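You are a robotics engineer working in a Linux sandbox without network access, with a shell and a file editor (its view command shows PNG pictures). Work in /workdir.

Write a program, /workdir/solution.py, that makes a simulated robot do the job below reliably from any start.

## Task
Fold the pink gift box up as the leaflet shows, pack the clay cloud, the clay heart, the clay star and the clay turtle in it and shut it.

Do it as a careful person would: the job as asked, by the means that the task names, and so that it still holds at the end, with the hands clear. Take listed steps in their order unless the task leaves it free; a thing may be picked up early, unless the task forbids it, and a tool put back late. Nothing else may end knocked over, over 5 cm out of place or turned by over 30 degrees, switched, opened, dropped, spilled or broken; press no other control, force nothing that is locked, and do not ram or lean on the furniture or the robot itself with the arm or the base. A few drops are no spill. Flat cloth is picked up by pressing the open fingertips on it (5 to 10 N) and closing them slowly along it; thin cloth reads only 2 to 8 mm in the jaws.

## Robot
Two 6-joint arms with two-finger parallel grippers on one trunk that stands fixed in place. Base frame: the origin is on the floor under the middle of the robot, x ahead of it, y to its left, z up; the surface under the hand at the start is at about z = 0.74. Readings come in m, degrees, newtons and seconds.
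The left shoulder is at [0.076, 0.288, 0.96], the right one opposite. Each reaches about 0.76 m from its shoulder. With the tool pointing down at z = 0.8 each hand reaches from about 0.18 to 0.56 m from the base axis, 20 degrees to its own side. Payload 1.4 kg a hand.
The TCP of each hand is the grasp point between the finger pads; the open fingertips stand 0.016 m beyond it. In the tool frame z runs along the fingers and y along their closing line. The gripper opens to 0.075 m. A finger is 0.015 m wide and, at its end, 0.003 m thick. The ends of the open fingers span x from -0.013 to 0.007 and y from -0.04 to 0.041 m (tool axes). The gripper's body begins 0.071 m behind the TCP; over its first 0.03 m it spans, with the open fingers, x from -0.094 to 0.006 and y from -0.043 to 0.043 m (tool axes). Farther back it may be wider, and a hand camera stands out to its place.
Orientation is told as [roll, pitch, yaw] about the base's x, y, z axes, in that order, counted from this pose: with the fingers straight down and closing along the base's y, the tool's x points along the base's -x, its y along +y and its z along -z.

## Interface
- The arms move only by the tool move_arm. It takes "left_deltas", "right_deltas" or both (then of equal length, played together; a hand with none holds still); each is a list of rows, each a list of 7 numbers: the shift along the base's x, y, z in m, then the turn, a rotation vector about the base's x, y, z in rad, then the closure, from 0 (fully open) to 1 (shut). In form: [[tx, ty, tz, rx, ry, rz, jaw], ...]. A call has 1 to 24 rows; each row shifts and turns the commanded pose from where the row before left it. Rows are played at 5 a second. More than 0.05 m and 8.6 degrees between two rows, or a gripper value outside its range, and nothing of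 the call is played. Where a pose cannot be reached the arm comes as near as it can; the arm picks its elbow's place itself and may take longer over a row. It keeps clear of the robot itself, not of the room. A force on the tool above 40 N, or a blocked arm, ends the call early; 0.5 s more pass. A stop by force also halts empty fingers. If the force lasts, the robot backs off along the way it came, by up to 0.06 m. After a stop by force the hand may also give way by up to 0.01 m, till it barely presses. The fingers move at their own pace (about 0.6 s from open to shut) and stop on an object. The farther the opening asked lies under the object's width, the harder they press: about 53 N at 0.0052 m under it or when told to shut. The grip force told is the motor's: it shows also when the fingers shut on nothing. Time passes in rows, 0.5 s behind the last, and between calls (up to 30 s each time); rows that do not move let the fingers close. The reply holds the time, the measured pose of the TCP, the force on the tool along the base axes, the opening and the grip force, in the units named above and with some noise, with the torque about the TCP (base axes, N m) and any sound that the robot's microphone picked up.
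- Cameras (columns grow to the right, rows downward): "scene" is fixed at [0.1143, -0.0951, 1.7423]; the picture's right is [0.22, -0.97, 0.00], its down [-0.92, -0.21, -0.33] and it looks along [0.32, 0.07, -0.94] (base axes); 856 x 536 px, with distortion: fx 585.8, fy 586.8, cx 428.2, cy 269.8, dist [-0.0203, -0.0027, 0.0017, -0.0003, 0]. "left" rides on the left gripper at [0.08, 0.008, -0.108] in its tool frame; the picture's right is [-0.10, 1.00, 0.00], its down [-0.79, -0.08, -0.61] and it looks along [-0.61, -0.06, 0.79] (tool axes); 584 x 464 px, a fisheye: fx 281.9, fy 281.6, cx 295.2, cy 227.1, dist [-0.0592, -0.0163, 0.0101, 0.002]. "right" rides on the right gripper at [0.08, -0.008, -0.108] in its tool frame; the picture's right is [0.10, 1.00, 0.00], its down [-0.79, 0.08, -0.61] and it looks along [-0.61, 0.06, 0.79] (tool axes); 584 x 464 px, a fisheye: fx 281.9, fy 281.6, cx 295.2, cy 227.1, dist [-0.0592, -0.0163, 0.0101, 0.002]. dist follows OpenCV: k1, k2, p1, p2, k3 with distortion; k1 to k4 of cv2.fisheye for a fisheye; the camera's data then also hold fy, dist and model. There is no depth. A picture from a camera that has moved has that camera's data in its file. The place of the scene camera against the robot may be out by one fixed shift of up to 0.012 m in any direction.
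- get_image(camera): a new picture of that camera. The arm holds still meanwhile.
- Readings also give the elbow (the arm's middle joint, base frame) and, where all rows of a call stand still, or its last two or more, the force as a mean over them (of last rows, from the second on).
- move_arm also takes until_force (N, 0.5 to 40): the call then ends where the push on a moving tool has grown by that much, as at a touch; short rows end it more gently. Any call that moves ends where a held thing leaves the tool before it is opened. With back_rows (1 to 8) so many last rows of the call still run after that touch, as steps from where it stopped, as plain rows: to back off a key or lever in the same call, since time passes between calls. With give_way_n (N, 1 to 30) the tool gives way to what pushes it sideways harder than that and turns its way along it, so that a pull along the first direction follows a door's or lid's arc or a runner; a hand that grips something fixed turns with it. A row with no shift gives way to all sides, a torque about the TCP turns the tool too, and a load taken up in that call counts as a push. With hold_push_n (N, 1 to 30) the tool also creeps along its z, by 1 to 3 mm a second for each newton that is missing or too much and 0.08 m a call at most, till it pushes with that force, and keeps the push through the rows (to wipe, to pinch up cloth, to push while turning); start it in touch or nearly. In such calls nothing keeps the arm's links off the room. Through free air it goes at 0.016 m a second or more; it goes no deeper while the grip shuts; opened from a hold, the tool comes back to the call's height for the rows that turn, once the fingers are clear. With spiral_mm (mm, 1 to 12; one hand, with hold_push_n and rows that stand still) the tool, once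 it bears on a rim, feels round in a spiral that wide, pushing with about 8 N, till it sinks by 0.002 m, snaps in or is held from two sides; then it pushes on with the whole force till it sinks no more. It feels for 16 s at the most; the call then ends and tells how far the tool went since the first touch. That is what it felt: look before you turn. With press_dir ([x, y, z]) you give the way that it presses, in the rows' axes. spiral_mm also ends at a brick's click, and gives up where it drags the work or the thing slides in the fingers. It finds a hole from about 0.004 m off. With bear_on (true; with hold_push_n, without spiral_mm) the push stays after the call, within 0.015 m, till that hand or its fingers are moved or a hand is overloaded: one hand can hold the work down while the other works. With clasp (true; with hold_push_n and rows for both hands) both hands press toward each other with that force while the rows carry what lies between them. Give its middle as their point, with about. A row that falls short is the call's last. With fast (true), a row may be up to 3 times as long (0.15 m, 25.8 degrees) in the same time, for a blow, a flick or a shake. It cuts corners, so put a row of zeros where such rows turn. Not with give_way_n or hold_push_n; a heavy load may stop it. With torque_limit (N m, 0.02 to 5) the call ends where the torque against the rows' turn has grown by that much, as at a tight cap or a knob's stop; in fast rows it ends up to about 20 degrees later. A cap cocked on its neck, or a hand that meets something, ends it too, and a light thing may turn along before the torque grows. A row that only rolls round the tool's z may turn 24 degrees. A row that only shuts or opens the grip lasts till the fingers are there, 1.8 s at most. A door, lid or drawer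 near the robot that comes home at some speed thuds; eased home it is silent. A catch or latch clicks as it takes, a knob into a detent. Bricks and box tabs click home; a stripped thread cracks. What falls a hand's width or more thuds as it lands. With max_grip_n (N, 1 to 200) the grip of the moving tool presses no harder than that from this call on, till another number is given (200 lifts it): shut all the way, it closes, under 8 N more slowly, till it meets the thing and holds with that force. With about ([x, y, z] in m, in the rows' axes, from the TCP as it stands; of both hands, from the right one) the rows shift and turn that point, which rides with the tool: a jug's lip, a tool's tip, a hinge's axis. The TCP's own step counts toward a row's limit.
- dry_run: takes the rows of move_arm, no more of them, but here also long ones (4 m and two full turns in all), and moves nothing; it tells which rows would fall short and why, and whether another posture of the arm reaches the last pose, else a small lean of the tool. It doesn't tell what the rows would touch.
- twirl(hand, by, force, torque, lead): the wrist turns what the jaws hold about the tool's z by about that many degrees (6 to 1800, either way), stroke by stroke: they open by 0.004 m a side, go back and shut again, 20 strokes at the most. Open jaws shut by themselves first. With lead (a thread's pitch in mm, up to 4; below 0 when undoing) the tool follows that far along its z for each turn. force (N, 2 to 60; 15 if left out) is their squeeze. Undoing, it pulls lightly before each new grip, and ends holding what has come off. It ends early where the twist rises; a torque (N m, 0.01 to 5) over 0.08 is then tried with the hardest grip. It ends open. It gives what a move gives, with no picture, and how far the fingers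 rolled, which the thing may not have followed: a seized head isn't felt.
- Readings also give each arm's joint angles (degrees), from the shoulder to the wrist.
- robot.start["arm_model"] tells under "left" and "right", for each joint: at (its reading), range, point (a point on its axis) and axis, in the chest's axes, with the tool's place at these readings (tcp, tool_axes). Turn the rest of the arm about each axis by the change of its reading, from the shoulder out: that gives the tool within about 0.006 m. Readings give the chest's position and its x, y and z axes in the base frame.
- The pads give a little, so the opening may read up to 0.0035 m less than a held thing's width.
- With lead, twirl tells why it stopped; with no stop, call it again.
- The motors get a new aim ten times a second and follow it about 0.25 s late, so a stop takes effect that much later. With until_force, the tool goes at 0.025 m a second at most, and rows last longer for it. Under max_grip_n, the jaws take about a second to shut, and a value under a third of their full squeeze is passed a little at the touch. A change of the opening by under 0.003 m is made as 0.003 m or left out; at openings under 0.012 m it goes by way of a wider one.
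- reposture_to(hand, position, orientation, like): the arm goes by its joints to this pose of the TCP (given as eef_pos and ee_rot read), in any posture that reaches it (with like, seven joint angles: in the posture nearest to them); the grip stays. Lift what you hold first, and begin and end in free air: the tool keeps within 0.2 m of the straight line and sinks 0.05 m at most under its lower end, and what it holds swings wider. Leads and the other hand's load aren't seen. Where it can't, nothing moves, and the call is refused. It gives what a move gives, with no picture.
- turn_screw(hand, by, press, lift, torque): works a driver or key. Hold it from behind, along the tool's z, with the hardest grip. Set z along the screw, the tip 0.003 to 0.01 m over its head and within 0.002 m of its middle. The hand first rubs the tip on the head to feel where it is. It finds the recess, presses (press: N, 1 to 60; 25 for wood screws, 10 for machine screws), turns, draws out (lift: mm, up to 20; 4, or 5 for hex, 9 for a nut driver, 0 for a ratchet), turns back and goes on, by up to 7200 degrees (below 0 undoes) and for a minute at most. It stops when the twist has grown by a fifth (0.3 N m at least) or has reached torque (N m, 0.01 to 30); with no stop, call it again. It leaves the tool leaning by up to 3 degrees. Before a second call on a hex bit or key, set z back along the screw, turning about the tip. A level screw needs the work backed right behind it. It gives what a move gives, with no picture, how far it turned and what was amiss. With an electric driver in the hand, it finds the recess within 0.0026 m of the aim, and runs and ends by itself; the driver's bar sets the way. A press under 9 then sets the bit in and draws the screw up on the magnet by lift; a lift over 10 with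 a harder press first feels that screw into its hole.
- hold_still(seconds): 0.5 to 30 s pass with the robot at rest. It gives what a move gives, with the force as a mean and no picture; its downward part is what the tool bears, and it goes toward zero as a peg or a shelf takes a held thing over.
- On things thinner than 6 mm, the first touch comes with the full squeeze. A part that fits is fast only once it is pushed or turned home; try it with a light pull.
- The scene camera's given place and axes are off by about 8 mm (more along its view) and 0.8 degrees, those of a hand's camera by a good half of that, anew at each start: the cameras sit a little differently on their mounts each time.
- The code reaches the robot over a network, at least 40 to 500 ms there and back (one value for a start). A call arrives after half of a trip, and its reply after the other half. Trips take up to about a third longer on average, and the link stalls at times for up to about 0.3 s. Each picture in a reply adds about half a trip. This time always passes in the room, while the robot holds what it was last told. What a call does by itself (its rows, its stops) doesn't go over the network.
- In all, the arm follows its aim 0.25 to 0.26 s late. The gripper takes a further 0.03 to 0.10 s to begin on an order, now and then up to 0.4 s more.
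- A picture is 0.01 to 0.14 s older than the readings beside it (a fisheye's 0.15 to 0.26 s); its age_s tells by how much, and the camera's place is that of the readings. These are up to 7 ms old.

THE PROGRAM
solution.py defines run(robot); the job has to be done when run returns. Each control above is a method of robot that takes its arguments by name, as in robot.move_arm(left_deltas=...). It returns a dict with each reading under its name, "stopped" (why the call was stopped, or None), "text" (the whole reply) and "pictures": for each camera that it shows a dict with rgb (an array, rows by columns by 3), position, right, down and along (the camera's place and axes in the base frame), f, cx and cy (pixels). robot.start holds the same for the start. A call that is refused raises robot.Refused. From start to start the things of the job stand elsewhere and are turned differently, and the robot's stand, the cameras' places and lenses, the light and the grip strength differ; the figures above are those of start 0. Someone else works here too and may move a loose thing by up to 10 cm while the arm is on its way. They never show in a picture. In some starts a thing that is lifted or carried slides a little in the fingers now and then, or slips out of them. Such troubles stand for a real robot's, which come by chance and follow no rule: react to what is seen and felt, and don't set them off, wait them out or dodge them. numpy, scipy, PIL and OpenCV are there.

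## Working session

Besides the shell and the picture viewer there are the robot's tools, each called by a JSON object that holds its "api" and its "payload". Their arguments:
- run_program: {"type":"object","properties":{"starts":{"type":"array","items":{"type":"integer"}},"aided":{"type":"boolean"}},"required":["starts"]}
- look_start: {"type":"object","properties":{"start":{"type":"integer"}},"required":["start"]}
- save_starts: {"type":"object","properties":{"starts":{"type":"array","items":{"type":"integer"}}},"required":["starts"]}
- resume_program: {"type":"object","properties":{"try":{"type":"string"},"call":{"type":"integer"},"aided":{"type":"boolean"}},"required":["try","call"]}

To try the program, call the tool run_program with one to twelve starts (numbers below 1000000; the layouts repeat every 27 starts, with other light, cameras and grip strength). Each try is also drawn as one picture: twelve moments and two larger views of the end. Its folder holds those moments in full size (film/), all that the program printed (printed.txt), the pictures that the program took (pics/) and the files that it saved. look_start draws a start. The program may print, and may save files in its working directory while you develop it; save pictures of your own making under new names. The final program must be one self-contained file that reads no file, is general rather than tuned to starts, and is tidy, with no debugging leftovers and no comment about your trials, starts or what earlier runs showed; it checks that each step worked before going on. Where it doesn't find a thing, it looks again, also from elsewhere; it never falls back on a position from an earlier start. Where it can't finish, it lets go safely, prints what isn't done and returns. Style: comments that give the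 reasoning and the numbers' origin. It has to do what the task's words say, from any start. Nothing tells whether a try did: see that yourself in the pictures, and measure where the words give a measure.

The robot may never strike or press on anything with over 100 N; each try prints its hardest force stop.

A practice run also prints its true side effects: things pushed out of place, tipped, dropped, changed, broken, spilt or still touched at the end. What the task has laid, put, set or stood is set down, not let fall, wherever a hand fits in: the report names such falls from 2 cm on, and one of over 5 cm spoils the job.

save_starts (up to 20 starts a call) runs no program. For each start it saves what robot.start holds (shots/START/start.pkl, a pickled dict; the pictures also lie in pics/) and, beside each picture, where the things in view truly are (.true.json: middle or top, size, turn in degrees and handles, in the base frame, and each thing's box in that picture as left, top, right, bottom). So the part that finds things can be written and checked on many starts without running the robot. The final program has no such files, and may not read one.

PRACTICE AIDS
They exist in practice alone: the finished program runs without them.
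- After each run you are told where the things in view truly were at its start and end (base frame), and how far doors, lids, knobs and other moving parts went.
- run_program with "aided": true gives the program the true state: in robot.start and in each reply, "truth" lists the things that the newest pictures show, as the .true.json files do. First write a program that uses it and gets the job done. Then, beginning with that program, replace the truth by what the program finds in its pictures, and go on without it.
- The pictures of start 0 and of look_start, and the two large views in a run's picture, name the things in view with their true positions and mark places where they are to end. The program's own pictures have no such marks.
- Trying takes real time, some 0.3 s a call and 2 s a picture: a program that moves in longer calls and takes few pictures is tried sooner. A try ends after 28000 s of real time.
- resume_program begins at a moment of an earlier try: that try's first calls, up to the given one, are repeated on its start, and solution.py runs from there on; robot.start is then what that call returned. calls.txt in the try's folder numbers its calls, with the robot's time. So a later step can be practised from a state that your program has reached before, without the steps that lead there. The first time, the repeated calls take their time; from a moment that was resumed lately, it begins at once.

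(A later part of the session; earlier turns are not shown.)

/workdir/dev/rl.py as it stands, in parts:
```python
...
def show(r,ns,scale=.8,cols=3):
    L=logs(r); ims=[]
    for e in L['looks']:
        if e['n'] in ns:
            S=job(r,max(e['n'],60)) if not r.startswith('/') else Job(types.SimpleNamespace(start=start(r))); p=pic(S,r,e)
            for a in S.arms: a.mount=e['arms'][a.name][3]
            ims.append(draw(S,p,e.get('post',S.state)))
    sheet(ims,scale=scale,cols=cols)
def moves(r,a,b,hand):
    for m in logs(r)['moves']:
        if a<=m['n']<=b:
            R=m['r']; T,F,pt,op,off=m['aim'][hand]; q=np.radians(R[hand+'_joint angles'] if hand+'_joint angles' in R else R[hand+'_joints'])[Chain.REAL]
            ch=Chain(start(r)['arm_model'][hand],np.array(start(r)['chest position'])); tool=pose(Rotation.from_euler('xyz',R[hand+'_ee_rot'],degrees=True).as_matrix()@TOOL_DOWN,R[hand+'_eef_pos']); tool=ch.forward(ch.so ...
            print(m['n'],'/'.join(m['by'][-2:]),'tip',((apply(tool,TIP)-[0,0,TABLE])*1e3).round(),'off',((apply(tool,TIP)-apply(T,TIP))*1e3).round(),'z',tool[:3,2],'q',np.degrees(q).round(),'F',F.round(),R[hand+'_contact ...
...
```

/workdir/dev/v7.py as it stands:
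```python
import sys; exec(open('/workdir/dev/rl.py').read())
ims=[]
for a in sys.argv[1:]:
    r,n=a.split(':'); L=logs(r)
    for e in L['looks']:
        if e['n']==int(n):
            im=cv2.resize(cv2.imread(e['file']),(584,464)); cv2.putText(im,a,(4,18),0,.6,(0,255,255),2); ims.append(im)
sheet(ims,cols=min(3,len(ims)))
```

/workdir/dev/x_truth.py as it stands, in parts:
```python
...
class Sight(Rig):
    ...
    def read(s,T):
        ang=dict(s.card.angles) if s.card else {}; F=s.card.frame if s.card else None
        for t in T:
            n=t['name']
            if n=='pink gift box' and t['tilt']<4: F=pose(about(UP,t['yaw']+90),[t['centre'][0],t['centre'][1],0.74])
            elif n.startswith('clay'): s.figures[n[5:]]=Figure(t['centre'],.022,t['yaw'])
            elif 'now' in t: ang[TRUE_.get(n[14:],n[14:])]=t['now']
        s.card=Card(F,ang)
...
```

```bash
cd /workdir && cat src/f_steps.py
```

```text
# ---------------------------------------------------------------------------
# The leaflet's steps
# ---------------------------------------------------------------------------
PROP = 58  # degrees by which the flat blank is tilted at first
PROPPED = 20  # a side that rests at this angle props the blank up far enough
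SCOOPED = 15  # and at this one it lets a finger get under it
SQUEEZE = 10.5  # N against its cut edge meanwhile
BACK = kept(90 - 22)  # where the back wall rests; led by the lid's far end, it lags by 22 degrees
DWELL = 7  # s; a crease takes about this long to keep what it can of a fold


def ray(degrees):
    """In crease axes: the way that a panel points at this angle."""
    sin, cos = sincos(degrees)
    return np.array([cos, 0, sin])


class Stance:
    """Poses of a hand whose jaws open across a crease of the floor, in the card's axes."""

    def __init__(self, name, facing, lean, along=0.0):
        self.name, self.axes = name, PANELS[name].axes
        self.facing, self.lean, self.along = facing, lean, along

    def aim(self, place, rise, finger=0.0, force=(0, 0, 0), opening=None):
        """Puts a fingertip at a place in the crease's axes; the hand rises from it at this angle.

        finger: -1 for the outer finger, 1 for the inner one, 0 for the middle between them.
        """
        sin, cos = sincos(self.lean)
        z = self.facing * LEFT * sin - ray(rise) * cos
        x = -self.facing * LEFT * cos - ray(rise) * sin
        y = np.cross(z, x)
        # A leaning finger touches with its corner on the camera's side.
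        point = TIP + [0.006 * (self.lean > 0), finger * (opening or 0) / 2 * (y @ ray(rise + 90)), 0]
        tool = pose(np.column_stack([x, y, z]), place + self.along * LEFT) @ shift(-point)
        return Aim(tool, force, point, opening).within(self.axes)

    def at_edge(self, angle, force=(0, 0, 0), off=(0, 0, 0)):
        """The outer finger against a side's cut edge, with the blank tilted about the opposite side's crease."""
        place = 0.2045 * ray(angle) - 0.153 * AHEAD - CARD / 2 * ray(angle + 90)
        return self.aim(place + off, 80 + 0.3 * angle, -1, force, 0.025)

    def lifting(self, angle, squeeze):
        """Friction on the edge holds half of the squeeze; the far crease yields to 1.5 N there."""
        return self.at_edge(angle, np.interp(angle, [0, 13], [-3, 1.5]) * ray(angle + 90) - squeeze * ray(angle))


def propped(shape, name, angle):
    """The blank tilted up about a side's crease, while that side stays on the table."""
    return shape.bent({name: angle}).at(hinge(PANELS[name].crease, PANELS[name].axis, -angle))


# Rolling the front over, step by step: the front's angle, that of rim and inner wall together, how far out on the
# inner wall the inner fingertip is (mm), how the hand rises from it, and the opening (mm; 0 puts the outer finger
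# against the front). The front comes up till it meets the ears. Rim and inner wall have equally strong creases 7 mm
# apart; the rim's is to yield first, so the finger keeps near it and then slides down the inner wall, pulling at it.
CURL = [(32, 0, 20, 58, 22), (50, 0, 20, 63, 34), (65, 0, 22, 68, 40), (78, 4, 26, 70, 40), (88, 12, 30, 70, 44),
        (89, 32, 30, 68, 58), (89, 52, 28, 66, 68), (89, 70, 22, 64, 68), (88, 86, 19, 62, 64), (87, 102, 21, 62, 52),
        (87, 118, 25, 64, 0), (87, 134, 30, 70, 0)]


# A wall that was rolled over before has sprung back to a hook, which the open jaws take from above.
CURL_AGAIN = [(50, 105, 45, 62, 70), (70, 115, 36, 62, 66), *CURL[-3:]]


def curl(stance, front, turned, out, rise, opening):
    place = (0.051 * ray(front) + 0.007 * ray(front + min(0.85 * turned, 90)) + out / 1000 * ray(front + turned)
             - CARD / 2 * ray(front + turned + 90) + 0.003 * max(0, 1 - turned / 90) * AHEAD)
    touching = (CARD / 2 - place @ ray(front - 90)) / sincos(rise + 90 - front)[0]
    return stance.aim(place, rise, 1, opening=opening / 1000 or touching)


def lid_at(shape, swing):
    """As the lid is pushed, the back wall goes first, till it meets the ears."""
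    lid = max(shape.angles["lid"], swing - 88)
    return shape.bent({"back": swing - lid, "lid": lid})


# The lid is shut with the jaws as a fork over the bend between lid and flap. One fingertip bears on the lid, and the
# other finger's pad lies flat on the flap, which is thus bent by just 180 degrees less the hand's slant to the lid.
SLANT = 68
INSIDE = 169  # at this swing the flap is 14 mm inside the box, and the finger on it is just over the rim
ALONE = 116  # from this swing of back and lid together, the table's friction can hold the box


def fork(stance, shape, swing, opening, out=0.042, slant=SLANT):
    """The fingertip on the lid is so far from the bend. Early on, the finger's pad carries the lid's end."""
    rise = max(swing, ALONE) - slant
    lid = inverse(stance.axes) @ lid_at(shape, swing).axes("lid")
    out -= max(0, rise - swing) / 4000  # while the flap points at the hand's body
    place = apply(lid, np.array([0.1535, 0, -CARD / 2])) - out * ray(max(swing, rise))
    # Either crease takes 0.26 N m at most, 0.12 m from the fork. A push along the lid turns that force downward.
    force = np.interp(swing - shape.angles["back"] - shape.angles["lid"], [0, 55, 68], [0, 1.5, 2.2])
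    push = np.interp(swing, [ALONE, 140, 180], [4, 1.8, 0]) * (opening < OPEN)
    return stance.aim(place, rise, -1, force * lid[:3, 2] - push * lid[:3, 0], opening)


class Folder(Worker):
    def plan_first_side(self, name, held, slides=()):
        shape, ways = self.shape(), []
        # The crease lags 9 degrees behind the finger, and the blank's weight takes 6 of those that it keeps.
        keeps = shape.angles[held] if shape.angles[held] >= PROPPED else kept(PROP - 9)
        first = 2 * (shape.angles[held] >= PROPPED)  # a side that has kept a fold props the blank without a lift
        high, low = propped(shape, held, PROP), propped(shape, held, min(keeps - 6, 17))
        shapes = [shape, high, low, low, shape.bent({name: 55, held: keeps})]
        for arm, facing, lean, slant, twist in itertools.product(self.arms, (1, -1), (0, 15), (14, 26, 38), (0, 12, 24)):
            stance, grip = Stance(name, facing, lean), pinch(name, 0, 0.026, -facing * slant, -facing)
            loads = [stance.lifting(angle, SQUEEZE) for angle in (0, PROP)]
            taking = low.bent({name: max(twist, shape.angles[name])}).frames[name] @ grip
            taking = shift(apply(low.frames[name] @ grip, TIP) - apply(taking, TIP)) @ taking
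            tools = [loads[0].tool, loads[1].tool, backed(taking, HOVER), taking, shapes[-1].frames[name] @ grip]
            ways.append(Way(arm, tools[first:], shapes[first:], [0.025, 0.025, 0.06, 0.06, 0.003][first:], NAMES,
                            twist / 200, name=name, held=held, stance=stance, loads=loads[first:] + [Aim(taking)]))
        spot = PANELS[held].crease[:2] + 0.014 * PANELS[held].outward[:2]
        return self.choose(ways, self.presses([spot], [propped(shape, held, 0), high, low][first:], 14), slides)

    def first_side(self):
        """Nothing stands up yet to be gripped, and no finger gets under the flat card.

        So one hand holds a side down, and the other lifts the whole blank by the opposite cut edge, till that side's
        crease keeps it propped up. Then it pinches the raised side in the air.
        """
        pairs = [pair for pair in (SIDES, SIDES[::-1]) if self.card.angles[pair[0]] < self.card.angles[pair[1]] + 6]
        try:
            _, way, helper, *_ = self.best_of(lambda pair: self.plan_first_side(*pair), pairs)
        except Trouble:
            slides = self.any_slides()
            return self.bring(self.best_of(lambda pair: self.plan_first_side(*pair, slides), pairs))
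        arm, low, flat = way.arm, way.shapes[-2], self.card.angles[way.held] < PROPPED
        self.park(*self.arms)
        if flat:
            self.hover(arm, way.stance.at_edge(0, off=(0.02, 0, 0.025)).tool, 0.025)
        self.press(helper)
        # If the finger slips, the edge has mostly kept a little height, and the next lift gets under it.
        if flat and not any(self.prop_up(way, helper.arm) for _ in range(3)):
            raise Trouble("the blank slips off the finger")
        self.believe(self.card.bent({way.held: way.shapes[-1].angles[way.held]}))
        self.travel(arm, self.card.frame @ way.tools[-3], OPEN, card=low.at(self.card.frame @ low.frame))
        self.move({arm: self.on_card(way.tools[-2])})
        self.clamp(arm)
        self.lift_off(helper.arm)
        self.move({arm: self.on_card(Aim(way.tools[-1], -2 * UP))})
        self.fold_side(arm, way.name, 55)

    def prop_up(self, way, helper):
        """One lift by the cut edge; tells whether the finger has kept it to the top."""
        def edge(*where, **more):
            return self.on_card(way.stance.at_edge(*where, **more))

        arm, hold, rest = way.arm, helper.aim, way.shapes[2].angles[way.held]
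        lifts = [self.on_card(way.stance.lifting(angle, SQUEEZE)) for angle in np.linspace(0, PROP, 9)]
        self.move({arm: edge(0, off=(0.016, 0, 0.015))})
        # The fingertip has to meet the edge at its very foot, so it stays pressed on the table till it is there.
        self.move({arm: [edge(0, (0, 0, -down), (0.008, 0, 0)) for down in (0, 6)]}, step=0.005)
        self.move({arm: edge(0, (-SQUEEZE, 0, -6)), helper: hold.pushing(hold.force - 0.3 * lifts[0].force * [1, 1, 0])},
                  step=0.004, rest=1)
        for part, angle in ((lifts[:4], 3 / 8 * PROP), (lifts[4:], PROP)):
            self.move({arm: part}, step=0.006)
            if norm(apply(arm.tool, arm.point) - apply(arm.aim.tool, arm.point)) > 0.03:
                self.move({arm: [edge(angle, off=(0, 0, 0.015)), edge(angle, off=(0.03, 0, 0.015))], helper: hold})
                return False
        self.wait(DWELL)
        self.move({arm: [edge(PROP - 14, -4 * ray(PROP - 14)), edge(rest + 8), edge(rest + 8, off=(0.02, 0, 0.012))],
                   helper: hold})
        return True

    def fold_side(self, arm, name, now):
        """Folds a pinched side far over, so that it rests upright; the table bears the floor."""
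        self.believe(self.card.bent({name: now}))
        grip = inverse(self.card.frames[name]) @ arm.aim.tool
        self.holder = Way(arm, np.eye(4), [self.shape()], wall=name, grip=grip)
        self.park(self.other(arm))
        top, deepest, rest = 141, 152, 90
        shapes = [self.shape().bent({name: angle}) for angle in (now, rest, 115, top)]
        # The hand's body can go no lower than to the top angle, but a side that leans out lifts its ears into the rim's
        # way. So the jaws open a little, and the upper fingertip presses the side on, till its edge is on the lower one.
        axes = PANELS[name].axes
        out = apply(inverse(axes) @ grip, TIP + np.outer([-0.009, 0.006], AHEAD))[:, 0].min()
        opening = CARD + (0.051 - out) * sincos(deepest - top)[0]
        lower = out * (ray(deepest) - ray(top)) + (opening - CARD) / 2 * ray(top + 90)
        tools = [shape.frames[name] @ grip for shape in shapes]
        pressing = Aim(shift(axes[:3, :3] @ lower) @ tools[-1], axes[:3, :3] @ (24 * ray(deepest + 104)), opening=opening)
        # Where there is no room for the whole push, a part of it will do.
        ways = [Way(arm, tools, shapes, 0.003, NAMES, cost, wall=name, grip=grip, loads=loads, give=0.17)
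                for loads, cost in (([pressing], 0), ([], 0.7))]
        self.bring(self.choose(ways, slides=self.slides(ways[:1])))

        def aims(first, last, down):
            return [Aim(self.card.bent({name: angle}).frames[name] @ grip, -down * UP, opening=0)
                    for angle in np.linspace(first, last, 9)[1:]]

        self.move({arm: aims(now, top, 3)})
        self.loosely(arm, self.on_card(pressing), step=0.003, rest=2)
        self.wait(DWELL)
        back = aims(top, rest, 1)
        self.loosely(arm, back[0], step=0.004, rest=2)
        self.move({arm: back[1:] + aims(rest, rest, 0)[:1]}, step=0.016)
        self.check_grip(arm)
        # On the way its ears have borne on the flat front and back, and stand a little outward now.
        ears = {ear: -10 for ear in FOLDS if PANELS[ear].parent == name and self.card.angles[ear] < 30}
        self.believe(self.card.bent({name: rest} | ears), 0.008)

    def pinch_ways(self, name, grips, paths, costs=None, twisted=False):
        """Each grip on a panel with each path of shapes. If twisted, the hand comes turned as for the second shape."""
        ways = []
        for shapes, cost in zip(paths, costs or [0] * len(paths)):
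            frames = np.array([shape.frames[name] for shape in shapes])
            result = {fold: angle for fold, angle in shapes[-1].angles.items() if angle != self.card.angles[fold]}
            for grip in grips:
                tools = frames @ grip
                if twisted:
                    tools[0] = shift(apply(tools[0], TIP) - apply(tools[1], TIP)) @ tools[1]
                tools = [backed(tools[0], HOVER), *tools, backed(tools[-1], HOVER)]
                openings = [AROUND] * 2 + [0.003] * (len(shapes) - 1) + [0.03]
                ways += [Way(arm, tools, [shapes[0], *shapes, shapes[-1]], openings, [name], cost, name=name, grip=grip,
                             twisted=twisted, lifted=None, result=result) for arm in self.arms]
        return ways

    def follow(self, way, shapes, **options):
        """Leads the pinched panel through these shapes; the holding hand keeps the floor on the table."""
        fine = [a.toward(b, share) for a, b in zip(shapes, shapes[1:]) for share in (0.25, 0.5, 0.75, 1)]
        self.move({way.arm: [self.on_card(shape.frames[way.name] @ way.grip) for shape in fine]} | self.holding(fine),
                  **options)
        self.check_grip(way.arm)

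    def holding(self, shapes):
        """The path of the holding hand, if there is one."""
        holder = self.holder
        return {holder.arm: [self.on_card(Aim(shape.frames[holder.wall] @ holder.actual,
                                              -3 * UP * (shape.frame[2, 2] > 0.999))) for shape in shapes]} if holder else {}

    def pinch_first(self, way):
        """Takes a panel between the fingers; gives the shapes that it is to go through from there."""
        arm, holder, shape = way.arm, self.holder, self.shape()
        if holder:
            self.move({holder.arm: holder.arm.aim.pushing(-3 * UP)})
        self.hover(arm, way.tools[0], OPEN if way.lifted else AROUND)
        if holder:
            # The look may have shifted the card as believed; the holding hand is not to drag it after.
            holder.actual = inverse(self.card.frames[holder.wall]) @ holder.arm.aim.tool
        if way.lifted:
            # A panel that lies on the table is got at by tilting the card with the holding hand.
            self.move(self.holding([shape.toward(way.lifted, share) for share in (0.25, 0.5, 0.75, 1)]))
< truncated lines 247-278 >
...er = shift(apply(axes, tips) - apply(way.tools[1], TIP)) @ way.tools[1]
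                way.tools = np.array([shift(0.025 * axes[:3, 0]) @ backed(under, 0.035), under, *way.tools[2:]])
                ways.append(way)
        plan = self.plan_crease(ways, [side for side in SIDES if self.card.angles[side] > 45])
        way = plan.way
        self.bring(plan)
        if not plan.helper:
            self.park(self.other(way.arm))
        self.follow(way, self.pinch_first(way))
        self.move({way.arm: way.arm.aim.pushing(-3 * UP)})
        self.let_go()
        self.fold_side(way.arm, name, 55)

    def side(self, name):
        if self.card.angles[name] > 35:
            way = max(self.wall_grips([name]), key=lambda way: self.margins(way, self.card.frame[None])[0])
            self.take(way)
            self.fold_side(way.arm, name, self.card.angles[name])
        else:
            self.scoop(name)

    def ears(self, names):
        """Step 3: folds whichever of these ears is the easiest to get at."""
        shape, slides = self.shape(), self.any_slides()

        def plan(name):
            # The back wall jams on ears that stand out; the front is rolled over them with more force.
            now, top = shape.angles[name], 152 if "back" in name else 142
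            outer = np.sign(PANELS[name].axis[1] * -PANELS[name].crease[1])  # which way the ear's top edge lies
            grips = [pinch(name, 0, 0.04, outer * slant, outer * flip)
                     for slant, flip in ((90, 1), (102, 1), (114, 1), (78, 1), (66, 1), (62, -1), (50, -1))]
            twists = (0, 15, 28)
            paths = [[shape.bent({name: angle}) for angle in (now, now + twist, 90, top, kept(top))] for twist in twists]
            ways = self.pinch_ways(name, grips, paths, [twist / 200 for twist in twists], twisted=True)
            return self.plan_crease(ways, [side for side in SIDES if side != PANELS[name].parent], slides)

        self.crease(self.best_of(plan, names))

    def raise_front(self):
        """Step 4. The hand on a side lifts the blank's front end, so that the other can pinch the front by a corner."""
        shape = self.shape()
        shapes = [shape.bent({"front": angle}).at(hinge(np.array([0.33, 0, 0]), LEFT, pitch))
                  for angle, pitch in ((shape.angles["front"], 9), (30, 5), (55, 0), (78, 0), (kept(72), 0))]
        grips = [pinch("front", 0.054 * s, 0.032, slant * s, flip)
                 for s in (1, -1) for slant in (30, 38, 46, 54) for flip in (1, -1)]
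        ways = self.pinch_ways("front", grips, [shapes])
        for way in ways:
            # The held side and the arm yield, so that the corner hangs some 0.035 m low; that takes 5 degrees more.
            way.touches, way.lifted = ["front", "rim", "inner"], shape.at(hinge(np.array([0.33, 0, 0]), LEFT, 9 + 5))
        self.crease(self.plan_crease(ways, SIDES))

    def front(self):
        """Step 5: rim and inner wall roll over the ears, and the tabs click."""
        shape, ways = self.shape(), []
        up = shape.bent({"front": 85})
        over = shape.bent({"front": 88, "rim": 90, "inner": 90})
        # The front stays upright only if the tabs stand on the floor.
        turned = shape.angles["rim"] + shape.angles["inner"]
        steps = CURL if turned < 60 else CURL_AGAIN if shape.angles["front"] < 78 else CURL[-1:]
        for arm, facing, lean, along in itertools.product(self.arms, (1, -1), (0, 14, 26), (-0.02, 0, 0.02)):
            stance = Stance("front", facing, lean, along)
            aims = [curl(stance, *steps[0]).within(shift(-0.04 * AHEAD if turned < 60 else 0.04 * UP)),
                    *(curl(stance, *CURL[n]) for n in (4, 8, -1)),
                    stance.aim(0.004 * UP, 90, opening=0.009)]
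            ways.append(Way(arm, [aim.tool for aim in aims], [shape, up, up, over, over],
                            [aim.opening for aim in aims], NAMES, abs(along) + lean / 400, stance=stance))
        plan = self.choose(ways, self.presses(list(itertools.product((0.02, 0.04), (-0.025, 0.025))), [shape], 20), self.any_slides())
        way, helper, arm, stance = plan.way, plan.helper, plan.way.arm, plan.way.stance
        self.bring(plan)
        self.let_go()
        self.park(arm)
        self.press(helper)
        self.hover(arm, way.tools[0], way.openings[0])
        force = np.zeros(3)
        self.believe(self.card.bent({"front": kept(85)}))
        for step in steps:
            force = self.steer(arm, self.on_card(curl(stance, *step)), force)
        self.lock(arm, stance)

    def lock(self, arm, stance):
        """Squeezes the rolled wall together and presses its tabs into their slots."""
        def wall(inward, height, down=0, opening=0):
            return self.on_card(stance.aim(np.array([-inward, 0, height]), 90, 0, -down * UP, opening))

        # The tabs have to ride over the floor, and friction locks them unless the finger is at the inner wall's foot.
        self.loosely(arm, [self.on_card(stance.aim(np.array([-0.026, 0, 0.005]), 90, 1, -down * UP, 0.029))
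                           for down in (9, 0)], step=0.005)
        arm.wanted_opening = 0
        self.loosely(arm, arm.aim, rest=5, max_grip_n=40)
        self.loosely(arm, wall(0.0035, 0.005), step=0.005, rest=2)
        # The soft arm has gone to where the wall really is.
        felt = (arm.tool - arm.aim.tool)[:3, 3] @ self.card.frame[:3, 0]
        self.believe(self.card.at(self.card.frame @ shift(felt * AHEAD)))
        # Sliding down with a light grip, the pads draw the tabs into the slots; without that the wall springs back.
        loose = arm.opening + 0.003
        for _ in range(3):
            self.loosely(arm, wall(0.0035, 0.005, 0, loose), rest=2)
            self.loosely(arm, wall(0.0035, 0.017, 0, loose), rest=1)
            self.loosely(arm, wall(0.0035, 0.017), rest=6, max_grip_n=13)
            self.loosely(arm, [wall(0.0035, 0.003, down) for down in (24, 24, 5)], step=0.005)
            if self.locked:
                break
        self.loosely(arm, wall(0.0035, 0.004, 0, 0.02), rest=3)
        self.believe(self.card.bent(dict.fromkeys(TRAY, 90)), doubt=4)
        # The rim still slopes up to its inner crease; that ridge is pressed level.
        for inward in (0.0055, 0.008, 0.003):
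            self.move({arm: wall(inward, 0.068, opening=arm.wanted_opening)})
            self.jaws(arm, 0)
            self.settle(arm)
            self.move({arm: [wall(inward, 0.052, down) for down in (0, 8, 15, 22)]}, step=0.005, rest=2)
            self.lift_off(arm)
            if self.locked:
                break
        else:
            raise Trouble("the tabs have not clicked")
        # The hand that has pressed on the floor may have pushed a back ear outward.
        helper = self.other(arm)
        self.lift_off(helper)
        self.believe(self.card, 0.003, [name for name in FOLDS if name.endswith("back ear")])
        self.park(arm)
        self.travel(helper, backed(helper.aim.tool, 0.06), OPEN)
        self.look(helper)

    def back(self):
        """Step 6. The hand on the front wall tilts the tray, so that the other can pinch the lid's far end."""
        shape = self.shape()
        flat = shape.angles["back"] + shape.angles["lid"] < 15
        start = shape.at(hinge(np.array([-0.083, 0, 0]), -LEFT, 15)) if flat else shape
        shapes = [start] + [shape.bent({"back": angle}) for angle in (26, 60, 90, BACK)]
        grips = [pinch("flap", along, 0.012, slant, flip) for along in (-0.03, 0.03)
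                 for slant in (-75, -55, -35, -15, 15, 35, 55, 75) for flip in (1, -1)]
        ways = self.pinch_ways("flap", grips, [shapes])
        for way in ways:
            way.touches, way.lifted = ["flap", "lid"], start if flat else None
        self.crease(self.plan_crease(ways, ["front"]))

    def wing(self, name):
        """Step 7. A wing that rests short of square lands on a side's top edge, so it is folded far over."""
        shape, now, top = self.shape(), self.card.angles[name], 158
        end = PANELS[name].axis[0]  # along the crease, which way the lid's end lies
        # Only at the wing's outer corner is there room for a finger inside so deep a fold.
        grips = [pinch(name, -end * 0.04, out, -end * slant, -end)
                 for out, slant in ((0.034, 70), (0.033, 62), (0.031, 52), (0.029, 42))]
        paths, costs = [], []
        # The pinch also leads the springy lid, so that the wrist can reach the whole way; led far down, it stays down.
        for first, last in itertools.product((-12, 0, 18, 36), repeat=2):
            steps = [(now, 0), (now + 8, 0), (now + 20, first), (85, (first + last) / 2), (top, last), (kept(top), 0)]
            # Deep in the fold the hand's body brushes the flat flap, which gives way.
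            paths.append([shape.bent({"flap": shape.angles["flap"] - 25 * (angle == top), name: angle,
                                      "back": shape.angles["back"] + more}) for angle, more in steps])
            costs.append(sum(max(more / 800, -more / 120) for more in (first, last)))
        ways = self.pinch_ways(name, grips, paths, costs, twisted=True)
        for way in ways:
            way.touches = [name, "lid", "flap"]
        self.crease(self.plan_crease(ways, ["front"]), ["back", "lid"])

    def flap(self):
        """Step 7. The flap is left well short of square, as only its spring against the inner wall holds the lid."""
        shape, now, back, top = self.shape(), self.card.angles["flap"], self.card.angles["back"], 127
        grips = [pinch("flap", along, 0.025, slant, flip) for along in (-0.02, 0, 0.02)
                 for slant in (-38, -28, -15, 0, 15, 28, 38) for flip in (1, -1)]
        paths, costs = [], []
        for first, last in itertools.product((back, back + 18, back + 36), (BACK - 7, BACK - 14)):
            steps = [(now, back), (now + 8, back), (now + 20, first), (70, (first + last) / 2), (top, last),
                     (kept(top), min(back, BACK))]
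            # Deep in the fold the hand's body may brush the wings, which give way.
            paths.append([shape.bent({"flap": angle, "back": swing} | {wing: 80 for wing in WINGS if angle == top})
                          for angle, swing in steps])
            costs.append((first - back) / 800 + (BACK - 7 - last) / 60)
        ways = self.pinch_ways("flap", grips, paths, costs, twisted=True)
        self.crease(self.plan_crease(ways, ["front"]), ["back", "lid", *WINGS])

    def shut(self):
        """Step 8. One hand holds the front wall till the lid is well past upright; the other does the rest alone."""
        shape = self.shape()
        first = min(shape.angles["back"] + shape.angles["lid"], INSIDE - 9)
        closing, wedged = max(first, ALONE), 0.041
        swings = [first - 8, first, *np.maximum(first, [70, 95, ALONE, 140]), INSIDE, 180]
        shapes = [lid_at(shape, max(swing, first)) for swing in swings]
        ways = []
        for arm, facing, lean, along in itertools.product(self.arms, (1, -1), (0, 12, 24, 36), (-0.02, 0.02)):
            stance = Stance("back", facing, lean, along)
            aims = [fork(stance, shape, swing, wedged if swing > closing else OPEN) for swing in swings[:-1]]
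            aims.append(fork(stance, shape, 180, OPEN, slant=94))
            ways.append(Way(arm, [aim.tool for aim in aims], shapes, [aim.opening for aim in aims], NAMES,
                            lean / 300, stance=stance))
        plan = self.choose(ways, self.wall_grips(["front"], shapes[:5]) if first < ALONE else (), self.any_slides())
        arm, stance = plan.way.arm, plan.way.stance

        def lead(swing, opening, out=0.042, more=0.0):
            """Pushes the lid to this swing, with some more force; gives how far the fingertip lags."""
            aim, onward = self.on_card(fork(stance, shape, swing, opening, out)), lid_at(self.card, swing).axes("lid")[:3, 2]
            self.loosely(arm, Aim(aim.tool, aim.force + more * onward, aim.point), step=0.008)
            return (apply(aim.tool, aim.point) - apply(arm.tool, aim.point)) @ onward

        self.bring(plan)
        if plan.helper:
            self.move({self.holder.arm: self.holder.arm.aim.pushing(-3 * UP)})
        else:
            self.let_go()
            self.park(self.other(arm))
        self.hover(arm, backed(plan.way.tools[0], 0.02), OPEN)
        self.move({arm: [self.on_card(fork(stance, shape, swing, OPEN)) for swing in np.linspace(first - 8, closing, 12)]},
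                  max_grip_n=12)
        # On a lid that lags, the fork would bend the flap so far that it could never hold the lid.
        if lead(closing, OPEN) > 0.009:
            raise Trouble("the lid does not come along")
        self.loosely(arm, self.on_card(fork(stance, shape, closing, wedged)), step=0.004)
        arm.wanted_opening = 0.034
        self.loosely(arm, arm.aim, rest=4)
        self.believe(lid_at(shape, closing).at(self.card.frame))
        self.let_go()
        self.park(self.other(arm))
        more = 0
        for swing in [*np.linspace(closing, INSIDE, 7), INSIDE]:
            # With the pad flat on the flap, the opening tells how deep the bend is in the fork.
            opening = arm.opening
            if opening < arm.wanted_opening + 0.001:
                raise Trouble("the lid's end is not in the fork")
            out = (opening - 0.75 * CARD) / sincos(SLANT)[0]
            # The squeeze also turns the lid back, and the arm yields to that by some 4 mm for each N.
            more = np.clip(more + lead(swing, opening, out, more) / 0.005, 0, 5)
        # The jaws open ahead of the hand's turn, which lifts the one finger over the rim; else they would cant.
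        self.loosely(arm, [self.on_card(fork(stance, shape, INSIDE + lower, min(OPEN, opening + wider), out, slant))
                           for lower, wider, slant in ((1, 0.004, SLANT), (2, 0.011, 74), (4, 0.02, 84), (7, 0.03, 90))],
                     step=0.004)
        down = self.on_card(fork(stance, shape, 180, OPEN, out, 94))
        self.loosely(arm, [down, down.pushing(-12 * UP)], step=0.006, rest=2)
        self.wait(DWELL)
        self.lift_off(arm)
        self.check_lid()

    def press_lid(self):
        """A lid that stands ajar with its flap inside is pressed home."""
        shape = self.shape()
        way = self.choose(self.presses([(-0.045, -0.02), (-0.045, 0.02)], [lid_at(shape, 180)], 14, 0.054),
                          slides=()).way
        way.tools = shift(0.03 * UP) @ way.tools
        self.park(self.other(way.arm))
        self.press(way)
        self.wait(DWELL)
        self.lift_off(way.arm)
        self.check_lid()

    def check_lid(self):
        """From straight above, an open tray looks much like a shut box; so it is looked at from all round."""
        self.believe(self.card.bent({"back": 88, "lid": 90, "flap": 88}), 0.005, ["back", "lid"], 30)
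        self.look_round()
```

```bash
cd /workdir && python dev/v7.py 066_start27:826 066_start42:757 066_start33:778 ; cut -c1-190 runs/066_start31/log.txt | grep -v "^  figs" | sed -n 25,150p
```

```text
   look 102 l ok 7/0 [3 6 1] 
  state [  0.304   0.086 -10.096] 
STEP 102 t=207 raising the first side
   plan left side left [  0.3    0.09 -10.1 ] score 0.36 (None, 0.04) 2.7s
   look 107 l ok 124/1 [4 6 1] 
   look 110 r ok 140/0 [4 7 1] 
Trouble in raising the first side: the blank slips off the finger
   at 132 [('first_side', 1691)]
   look 140 s fair 158/30 x55 [6 7 1] ls=28-7
   look 148 rls fair 457/90 x55 [5 6 1] 
  state [  0.3     0.079 -10.819] ls=27 rs=3
STEP 148 t=316 raising the first side
   plan right side right [  0.4   -0.14 -10.82] score 0.65 (None, 0.04) 17.6s
   look 152 l ok 110/11 [5 7 1] 
   look 159 l ok 144/0 [5 6 1] 
  state [ 0.389 -0.112 -3.657] ls=27 rs=5
STEP 159 t=359 raising the first side
   plan right side right [ 0.39 -0.11 -3.66] score 0.91 (None, 0.04) 1.6s
   look 165 l ok 149/3 [6 7 1] 
   peek 169 clamp [5 6 1] tilt 12 back=4 ls=12 rs=5
   plan  right [ 0.39 -0.13 -3.83] score 0.22 None 0.0s
   peek 178 dwell [-1  1  2] tilt 0 ls=22 rbe=-24 rfe=-23 rs=147
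  state [ 0.39  -0.131 -3.829] ls=27 rs=90 rfe=-10 rbe=-10
STEP 180 t=418 raising the left side
   plan left side left [ 0.39 -0.15  6.17] score 0.17 ('right side', 0) 2.7s
   look 186 l ok 121/4 [11 11  1] tilt 2 
   peek 188 clamp [11 11  1] tilt 2 ls=22 rbe=-9 rfe=-9 rs=90
Trouble in raising the left side: no way to reach it
   at 195 [('<lambda>', 2365), ('side', 1849), ('scoop', 1841), ('fold_side', 1741), ('choose', 2477), ('choose', 1356)]
   look 203 s ok 201/0 x11 [8 7 1] 
   look 211 rls ok 612/0 x11 [11  7  1] 
  state [ 0.395 -0.155  6.14 ] ls=28 rs=86 rfe=-10 rbe=-9
STEP 211 t=473 raising the left side
   plan left side left [ 0.33 -0.15 -3.86] score -0.00 ('right side', 0.15) 5.1s
   look 215 r ok 114/3 [10  7  1] 
   peek 217 clamp [10  7  1] tilt 0 ls=29 rbe=-9 rfe=-9 rs=86
   look 223 l ok 107/2 [7 5 1] 
   peek 225 clamp [7 5 1] tilt 0 ls=29 rbe=-9 rfe=-9 rs=85
Trouble in raising the left side: no way to reach it
   at 232 [('<lambda>', 2365), ('side', 1849), ('scoop', 1841), ('fold_side', 1741), ('choose', 2477), ('choose', 1356)]
   look 240 s fair 166/38 x55 [11  6  2] 
   look 248 rls ok 532/75 x11 [11  6  2] 
  state [ 0.337 -0.164 -3.352] ls=28 rs=85 rfe=-10 rbe=-9
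STEP 248 t=548 raising the left side
   plan left side left [ 0.44 -0.16 16.65] score 0.13 ('right side', 0.15) 4.8s
   look 252 r ok 93/4 [11  5  2] 
   peek 254 clamp [11  5  2] tilt 0 ls=29 rbe=-9 rfe=-9 rs=85
   look 262 r ok 125/1 [13  9  1] 
   peek 264 clamp [13  9  1] tilt 0 ls=29 rbe=-9 rfe=-9 rs=85
   look 270 l ok 114/2 [12  9  2] 
   peek 272 clamp [12  9  2] tilt 0 ls=29 rbe=-9 rfe=-9 rs=85
   plan  left [  0.34  -0.06 -14.26] score -1.09 None 0.0s
   peek 284 dwell [ 7 12  1] tilt 0 lbe=-24 lfe=-24 ls=147 rbe=-9 rfe=-9 rs=85
  state [  0.341  -0.064 -14.261] ls=90 lfe=-10 lbe=-10 rs=85 rfe=-10 rbe=-10
STEP 286 t=632 folding 4 ears
   plan left front ear left [ 0.4  -0.16  5.74] score 0.56 ('right side', 0.15) 4.5s
   plan left back ear left [ 0.32 -0.16  5.74] score 0.33 ('right side', 0.15) 6.2s
   plan right front ear left [   0.38   -0.16 -124.26] score 0.43 ('left side', 0.15) 4.6s
   plan right back ear right [  0.32  -0.06 -34.26] score 0.74 ('left side', 0) 5.2s
   look 295 r ok 101/1 [10  6  1] tilt 2 
   peek 298 clamp [10  6  1] tilt 2 lbe=-10 lfe=-10 ls=90 rbe=-9 rs=85
   peek 303 dwell [12  4  2] tilt 1 lbe=-10 lfe=-10 ls=92 rbe=149 rfe=-9 rs=84
   look 309 r ok 199/3 [11  4  1] 
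  state [  0.318  -0.06  -35.566] ls=91 lfe=-9 lbe=-9 rs=84 rfe=-9 rbe=91
STEP 309 t=675 folding 3 ears
   plan left front ear left [ 0.4  -0.16  4.43] score 0.53 ('right side', 0.15) 4.2s
   plan left back ear left [ 0.32 -0.16  4.43] score 0.27 ('right side', 0.15) 5.0s
   plan right front ear left [   0.38   -0.16 -115.57] score 0.42 ('left side', 0.15) 5.4s
   look 321 r ok 122/2 [11  8  1] 
   peek 323 clamp [11  8  1] tilt 0 lbe=-10 lfe=-10 ls=87 rbe=88 rfe=-9 rs=86
   look 329 l ok 97/0 [9 7 1] 
   peek 331 clamp [9 7 1] tilt 0 lbe=-10 lfe=-10 ls=87 rbe=88 rfe=-9 rs=83
   peek 335 dwell [9 6 1] tilt 1 lbe=-10 lfe=140 ls=91 rbe=88 rfe=-9 rs=84
   look 341 l ok 154/3 [11  9  2] 
  state [ 0.403 -0.157  5.576] ls=87 lfe=85 lbe=-9 rs=84 rfe=-9 rbe=88
STEP 341 t=744 folding 2 ears
   plan left back ear left [ 0.32 -0.16  5.58] score 0.29 ('right side', 0) 4.5s
   plan right front ear right [  0.44  -0.16 -44.42] score 0.40 ('left side', 0.15) 4.5s
   look 350 l ok 103/7 [9 8 1] 
   peek 352 clamp [9 8 1] tilt 0 lbe=-10 lfe=83 ls=87 rbe=88 rfe=-9 rs=83
   look 359 r ok 95/0 [12 10  2] 
   peek 361 clamp [12 10  2] tilt 0 lbe=-10 lfe=83 ls=88 rbe=88 rfe=-9 rs=83
   peek 365 dwell [15 10  3] tilt 1 lbe=-10 lfe=83 ls=87 rbe=88 rfe=140 rs=83
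   look 371 r ok 171/2 [14  8  2] 
  state [  0.445  -0.159 -45.169] ls=87 lfe=83 lbe=-9 rs=83 rfe=85 rbe=88
STEP 371 t=806 folding 1 ears
   plan left back ear right [  0.36  -0.16 -95.17] score 0.17 ('right side', 0.15) 6.2s
   look 379 l ok 144/1 [10 10  2] 
   peek 383 clamp [10 10  2] tilt 0 lbe=-10 lfe=83 ls=86 rbe=88 rfe=83 rs=83
   look 391 l ok 157/3 [9 8 1] 
   peek 393 clamp [9 8 1] tilt 0 lbe=-10 lfe=83 ls=86 rbe=88 rfe=83 rs=81
   look 398 r ok 117/3 [10  7  1] 
   peek 400 clamp [10  7  1] tilt 0 lbe=-10 ls=86 rbe=88 rfe=83 rs=81
   peek 405 dwell [-9 10 26] tilt 1 lbe=99 lfe=83 ls=86 rbe=88 rfe=83 rs=73
   look 411 r fair 85/14 x5 [11  5  2] lbe=57+34
  state [  0.379  -0.161 -94.504] ls=85 lfe=84 lbe=91 rs=81 rfe=82 rbe=87
STEP 411 t=879 raising the front
   plan front right [  0.38  -0.06 125.5 ] score -0.28 ('left side', 0.15) 6.0s
   look 419 r ok 116/4 [13  7  2] lbe=57+34
   peek 423 clamp [13  7  2] tilt 0 lbe=57 lfe=83 ls=85 rbe=88 rfe=83 rs=82
   look 433 l ok 116/4 [7 7 1] lbe=57+34
   peek 435 clamp [7 7 1] tilt 0 lbe=57 lfe=83 ls=83 rbe=88 rfe=83 rs=82
   look 440 r ok 80/3 [8 7 2] lbe=57+34
   peek 444 clamp [17 -1  4] tilt 15 lbe=57 lfe=83 ls=78 rbe=88 rfe=83 rs=82
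   peek 448 dwell [12  7  3] tilt 3 front=78 lbe=57 lfe=88 ls=88 rbe=88 rfe=87 rs=81
   look 454 r ok 121/1 [12  6  2] lbe=57+34
  state [  0.381  -0.062 123.871] front=40 ls=82 lfe=85 lbe=91 rs=81 rfe=82 rbe=88
STEP 454 t=966 rolling the front over
   plan  right [  0.34  -0.12 113.87] score 0.46 (None, 0.04) 43.6s
   look 462 r ok 128/2 [10  8  2] lbe=57+34
   peek 464 clamp [10  8  2] tilt 0 front=41 lbe=57 lfe=83 ls=84 rbe=88 rfe=83 rs=81
   look 473 l ok 101/13 [9 8 1] lbe=57+34
   look 477 r ok 102/2 [11  7  1] lbe=57+34
MID 509
   !! 516 {'stopped': 'stopped in row 6 (right hand): the force on the tool passed its limit at 40 N (the readings are from after the stop); the commanded pose is now the measured one', 'hea
   look 527 l ok 125/11 [11  9  1] lbe=57+34
  state [  0.336  -0.119 114.177] front=90 rim=90 inner=90 ls=90 lfe=90 lbe=91 rs=90 rfe=90 rbe=88
STEP 527 t=1093 raising the back
   plan flap right [  0.48  -0.16 -95.82] score 0.25 ('front', 0.15) 2.0s
   look 532 r fair 76/22 x5 [13 -2  1] lbe=57+34
   peek 534 clamp [13 -2  1] tilt 0 front=89 inner=90 lbe=57 lfe=90 ls=89 rbe=88 rfe=90 rs=89 rim=90
   look 544 l ok 131/16 [13  8  1] lbe=57+32
   peek 549 clamp [-11  35   9] tilt 0 front=90 inner=89 lbe=57 lfe=90 ls=89 rbe=88 rfe=90 rs=90 rim=90
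   look 554 r ok 66/3 x2 [-8  8  4] 
   look 557 r ok 58/2 [-4  8  4] 
   peek 563 clamp [-4  5  3] tilt 15 front=90 inner=90 lfe=90 lid=-6 rfe=90 rs=89 rim=90
```

View /workdir/pics/a.jpg

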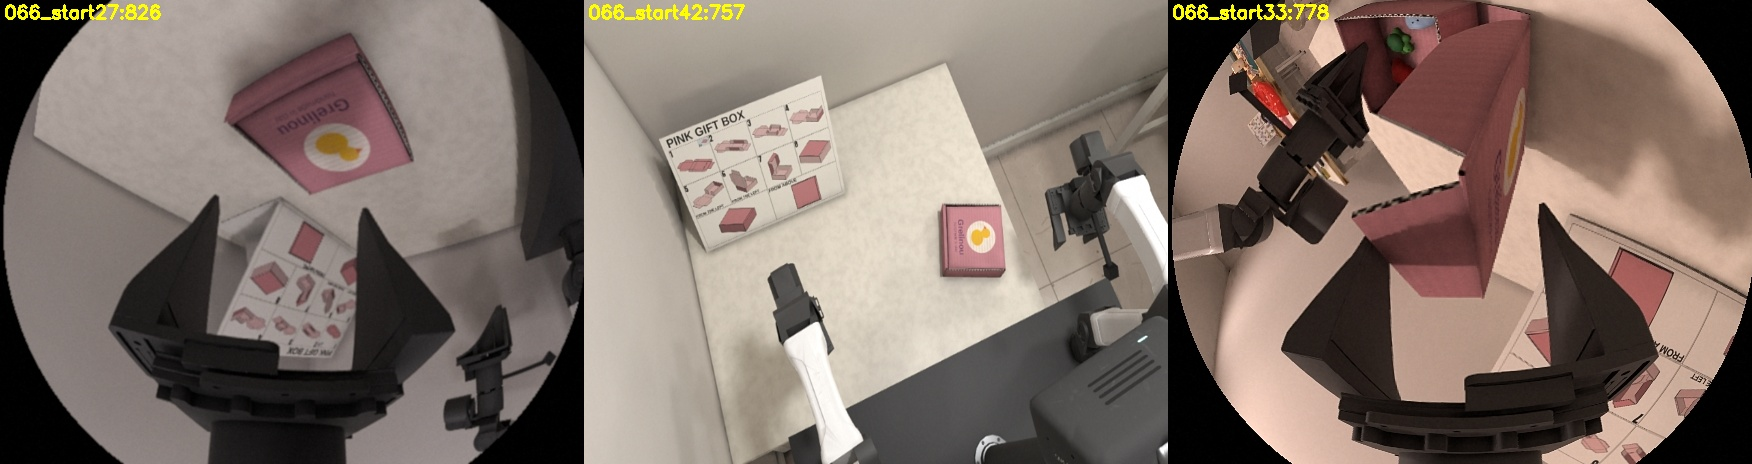

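```bash
cd /workdir && sed -n 245,280p src/f_steps.py; python - <<'E'
exec(open('/workdir/dev/rl.py').read())
r='066_start31'
show(r,[391,398,400,405,411,419],.9)
moves(r,392,411,'right'); moves(r,392,411,'left')
E
```

```text
            # A panel that lies on the table is got at by tilting the card with the holding hand.
            self.move(self.holding([shape.toward(way.lifted, share) for share in (0.25, 0.5, 0.75, 1)]))
        self.move({arm: [self.on_card(tool) for tool in way.tools[:2]]})
        self.settle(arm, 0.003)
        self.clamp(arm, self.on_card(way.tools[1 + way.twisted]))
        return way.shapes[1 + way.twisted:-1]

    def plan_crease(self, ways, walls, slides=None):
        shapes = ways[0].lifted and [ways[0].lifted, *ways[0].shapes[1:]]
        return self.choose(ways, self.wall_grips(walls, shapes), slides or self.any_slides())

    def crease(self, plan, strained=()):
        """Pinches a panel, leads it through its path, dwells at the last but one shape and lets it go at the last."""
        way = plan.way
        self.bring(plan)
        shapes = self.pinch_first(way)
        self.follow(way, shapes[:-1], step=0.016)
        self.wait(DWELL)
        self.follow(way, shapes[-2:], step=0.022)
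        self.open_and_leave(way.arm)
        self.believe(self.card.bent(way.result), 0.005, strained)
        self.look(way.arm)

    def scoop(self, name):
        """This side has kept enough of a fold for a finger to get under it, just above the table."""
        shape, axes, ways = self.shape(), PANELS[name].axes, []
        edge = 0.051 * ray(shape.angles[name])
        for pitch in (35, 45, 55):
            depth = np.clip((edge[2] - 0.005) / sincos(pitch)[0], 0.014, 0.025)
            tips = edge - depth * ray(pitch) + (AROUND / 2 - 0.002) * ray(pitch + 90)
            grips = [pinch(name, 0, 0.051 - depth, slant, np.sign(slant)) for slant in (-38, -28, -18, 18, 28, 38)]
            path = [shape, shape.bent({name: pitch}), shape.bent({name: 55})]
            for way in self.pinch_ways(name, grips, [path], [10 * (0.025 - depth)], twisted=True):
                under = shift(apply(axes, tips) - apply(way.tools[1], TIP)) @ way.tools[1]
                way.tools = np.array([shift(0.025 * axes[:3, 0]) @ backed(under, 0.035), under, *way.tools[2:]])
                ways.append(way)
392 bring/take tip [ 250. -316.  210.] off [ 0.  4. -0.] z [ 0.09 -0.01 -1.  ] q [ -8. -13. 119.  73.  89.   6.] F [0. 0. 0.] [0.5, 0.3, -1.1] op 29.9 g 0.1
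394 g/clamp tip [ 250. -316.  210.] off [0. 4. 0.] z [ 0.09 -0.01 -1.  ] q [ -8. -14. 119.  73.  89.   6.] F [0. 0. 0.] [0.1, 0.5, -1.2] op 29.9 g 0.1
395 crease/pinch_first tip [ 250. -316.  210.] off [0. 4. 0.] z [ 0.09 -0.01 -1.  ] q [ -8. -14. 119.  73.  89.   6.] F [0. 0. 0.] [-0.1, 0.7, -0.8] op 29.9 g 0.0
396 hover/travel tip [ 447. -307.   68.] off [ 2. -2.  2.] z [-0.08  0.47 -0.88] q [ -10.   38.   90.   64.   61. -102.] F [0. 0. 0.] [-2.3, 0.3, 0.2] op 44.9 g 0.0
397 g/wait tip [ 447. -307.   68.] off [ 2. -2.  2.] z [-0.08  0.47 -0.88] q [ -10.   38.   90.   64.   61. -102.] F [0. 0. 0.] [-2.6, 1.4, 0.7] op 44.9 g 0.1
399 crease/pinch_first tip [ 442. -285.   27.] off [-1.  0.  0.] z [-0.08  0.47 -0.88] q [ -7.  41.  96.  54.  61. -98.] F [0. 0. 0.] [0.4, 0.2, 1.9] op 44.9 g 0.1
401 g/clamp tip [ 443. -283.   25.] off [-0.  2. -2.] z [-0.07  0.48 -0.88] q [ -7.  41.  96.  53.  60. -97.] F [0. 0. 0.] [1.2, -0.3, 2.0] op 2.0 g 58.8
402 crease/follow tip [ 404. -255.   27.] off [-21. -47.  -1.] z [ 0.42  0.12 -0.9 ] q [  4.  20. 133.   5.  84.  -6.] F [0. 0. 0.] [4.1, 0.0, 0.0] op 2.0 g 58.8
403 crease/follow tip [ 389. -246.   28.] off [-35. -38.   0.] z [ 0.09 -0.51 -0.86] q [ 17.  36. 106.  47. 119.  66.] F [0. 0. 0.] [-10.8, -24.0, -1.2] op 8.2 g 58.9
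404 g/wait tip [ 390. -246.   29.] off [-35. -38.   0.] z [ 0.09 -0.51 -0.86] q [ 17.  36. 106.  47. 119.  66.] F [0. 0. 0.] [-10.4, -24.1, -0.3] op 8.2 g 59.3
406 crease/follow tip [ 410. -242.   32.] off [10. -2.  3.] z [ 0.45 -0.06 -0.89] q [  9.  20. 132.   6.  97.  19.] F [0. 0. 0.] [3.4, 0.9, -1.5] op 2.0 g 44.6
407 crease/open_and_leave tip [ 410. -242.   32.] off [10. -2.  3.] z [ 0.45 -0.06 -0.89] q [  9.  20. 132.   6.  97.  19.] F [0. 0. 0.] [3.1, 0.6, -0.6] op 2.0 g 44.3
408 open_and_leave/jaws tip [ 405. -241.   30.] off [ 4. -1.  1.] z [ 0.44 -0.05 -0.9 ] q [  9.  20. 132.   6.  96.  18.] F [0. 0. 0.] [2.0, 0.7, -1.5] op 30.3 g 0.3
409 crease/open_and_leave tip [ 380. -240.   67.] off [-2. -1. -3.] z [ 0.42 -0.05 -0.91] q [ 11.  10. 134.  16.  97.  20.] F [0. 0. 0.] [2.0, -1.3, -1.8] op 30.3 g 0.0
410 g/wait tip [ 380. -240.   67.] off [-2. -1. -3.] z [ 0.42 -0.05 -0.91] q [ 11.  10. 134.  16.  97.  20.] F [0. 0. 0.] [1.3, 0.1, -1.7] op 30.3 g 0.1
392 bring/take tip [ 291. -127.   29.] off [1. 0. 2.] z [ 0.09 -0.48 -0.87] q [ 62.  40.  99.  13.  79. -33.] F [0. 0. 0.] [-2.0, 3.1, 0.9] op 36.0 g 0.0
394 g/clamp tip [ 292. -129.   29.] off [ 2. -1.  2.] z [ 0.09 -0.48 -0.87] q [ 62.  40.  99.  13.  79. -33.] F [0. 0. 0.] [-0.5, 1.1, 0.6] op 2.0 g 57.3
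395 crease/pinch_first tip [ 291. -128.   28.] off [ 1. -1.  0.] z [ 0.09 -0.48 -0.87] q [ 62.  40.  99.  13.  79. -33.] F [ 0.  0. -3.] [1.1, -1.1, 3.4] op 2.0 g 57.3
396 hover/travel tip [ 291. -128.   27.] off [ 1. -1.  0.] z [ 0.09 -0.48 -0.87] q [ 62.  40.  99.  13.  79. -33.] F [ 0.  0. -3.] [0.9, -0.6, 4.6] op 2.0 g 57.5
397 g/wait tip [ 291. -128.   27.] off [ 1. -1.  0.] z [ 0.09 -0.48 -0.87] q [ 62.  40.  99.  13.  79. -33.] F [ 0.  0. -3.] [1.9, -0.1, 4.8] op 2.0 g 57.2
399 crease/pinch_first tip [ 292. -128.   28.] off [ 1. -1.  0.] z [ 0.09 -0.48 -0.87] q [ 62.  40.  99.  13.  79. -33.] F [ 0.  0. -3.] [0.6, -0.4, 4.4] op 2.0 g 57.7
401 g/clamp tip [ 292. -128.   27.] off [ 1. -0.  0.] z [ 0.09 -0.48 -0.87] q [ 62.  40.  99.  13.  79. -33.] F [ 0.  0. -3.] [1.1, -0.5, 4.5] op 2.0 g 57.4
402 crease/follow tip [ 293. -127.   28.] off [2. 1. 0.] z [ 0.07 -0.48 -0.87] q [ 61.  41.  98.  14.  77. -34.] F [ 0.  0. -3.] [-2.0, 2.6, 2.3] op 2.0 g 57.1
403 crease/follow tip [327. -97.  31.] off [35. 31.  4.] z [ 0.07 -0.45 -0.89] q [ 56.  40.  98.  18.  76. -43.] F [ 0.  0. -3.] [9.0, 21.8, 8.2] op 11.6 g 57.1
404 g/wait tip [327. -97.  32.] off [35. 31.  4.] z [ 0.07 -0.45 -0.89] q [ 56.  40.  98.  18.  76. -43.] F [ 0.  0. -3.] [8.3, 22.1, 8.4] op 11.6 g 57.4
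406 crease/follow tip [ 299. -122.   30.] off [8. 6. 3.] z [ 0.08 -0.47 -0.88] q [ 61.  41.  97.  16.  78. -35.] F [ 0.  0. -3.] [0.0, 1.6, 5.5] op 2.0 g 58.8
407 crease/open_and_leave tip [ 299. -122.   30.] off [8. 6. 3.] z [ 0.08 -0.47 -0.88] q [ 61.  41.  97.  16.  78. -35.] F [ 0.  0. -3.] [-0.3, 1.1, 5.3] op 2.0 g 58.7
408 open_and_leave/jaws tip [ 300. -122.   30.] off [8. 6. 3.] z [ 0.08 -0.47 -0.88] q [ 61.  41.  97.  16.  78. -35.] F [ 0.  0. -3.] [0.6, 1.1, 5.9] op 2.0 g 58.8
409 crease/open_and_leave tip [ 300. -122.   30.] off [8. 6. 3.] z [ 0.08 -0.47 -0.88] q [ 61.  41.  97.  16.  78. -35.] F [ 0.  0. -3.] [0.4, 1.2, 4.8] op 2.0 g 59.3
410 g/wait tip [ 300. -122.   30.] off [8. 6. 3.] z [ 0.08 -0.47 -0.88] q [ 61.  41.  97.  16.  78. -35.] F [ 0.  0. -3.] [-0.5, 1.1, 5.5] op 2.0 g 59.0
```

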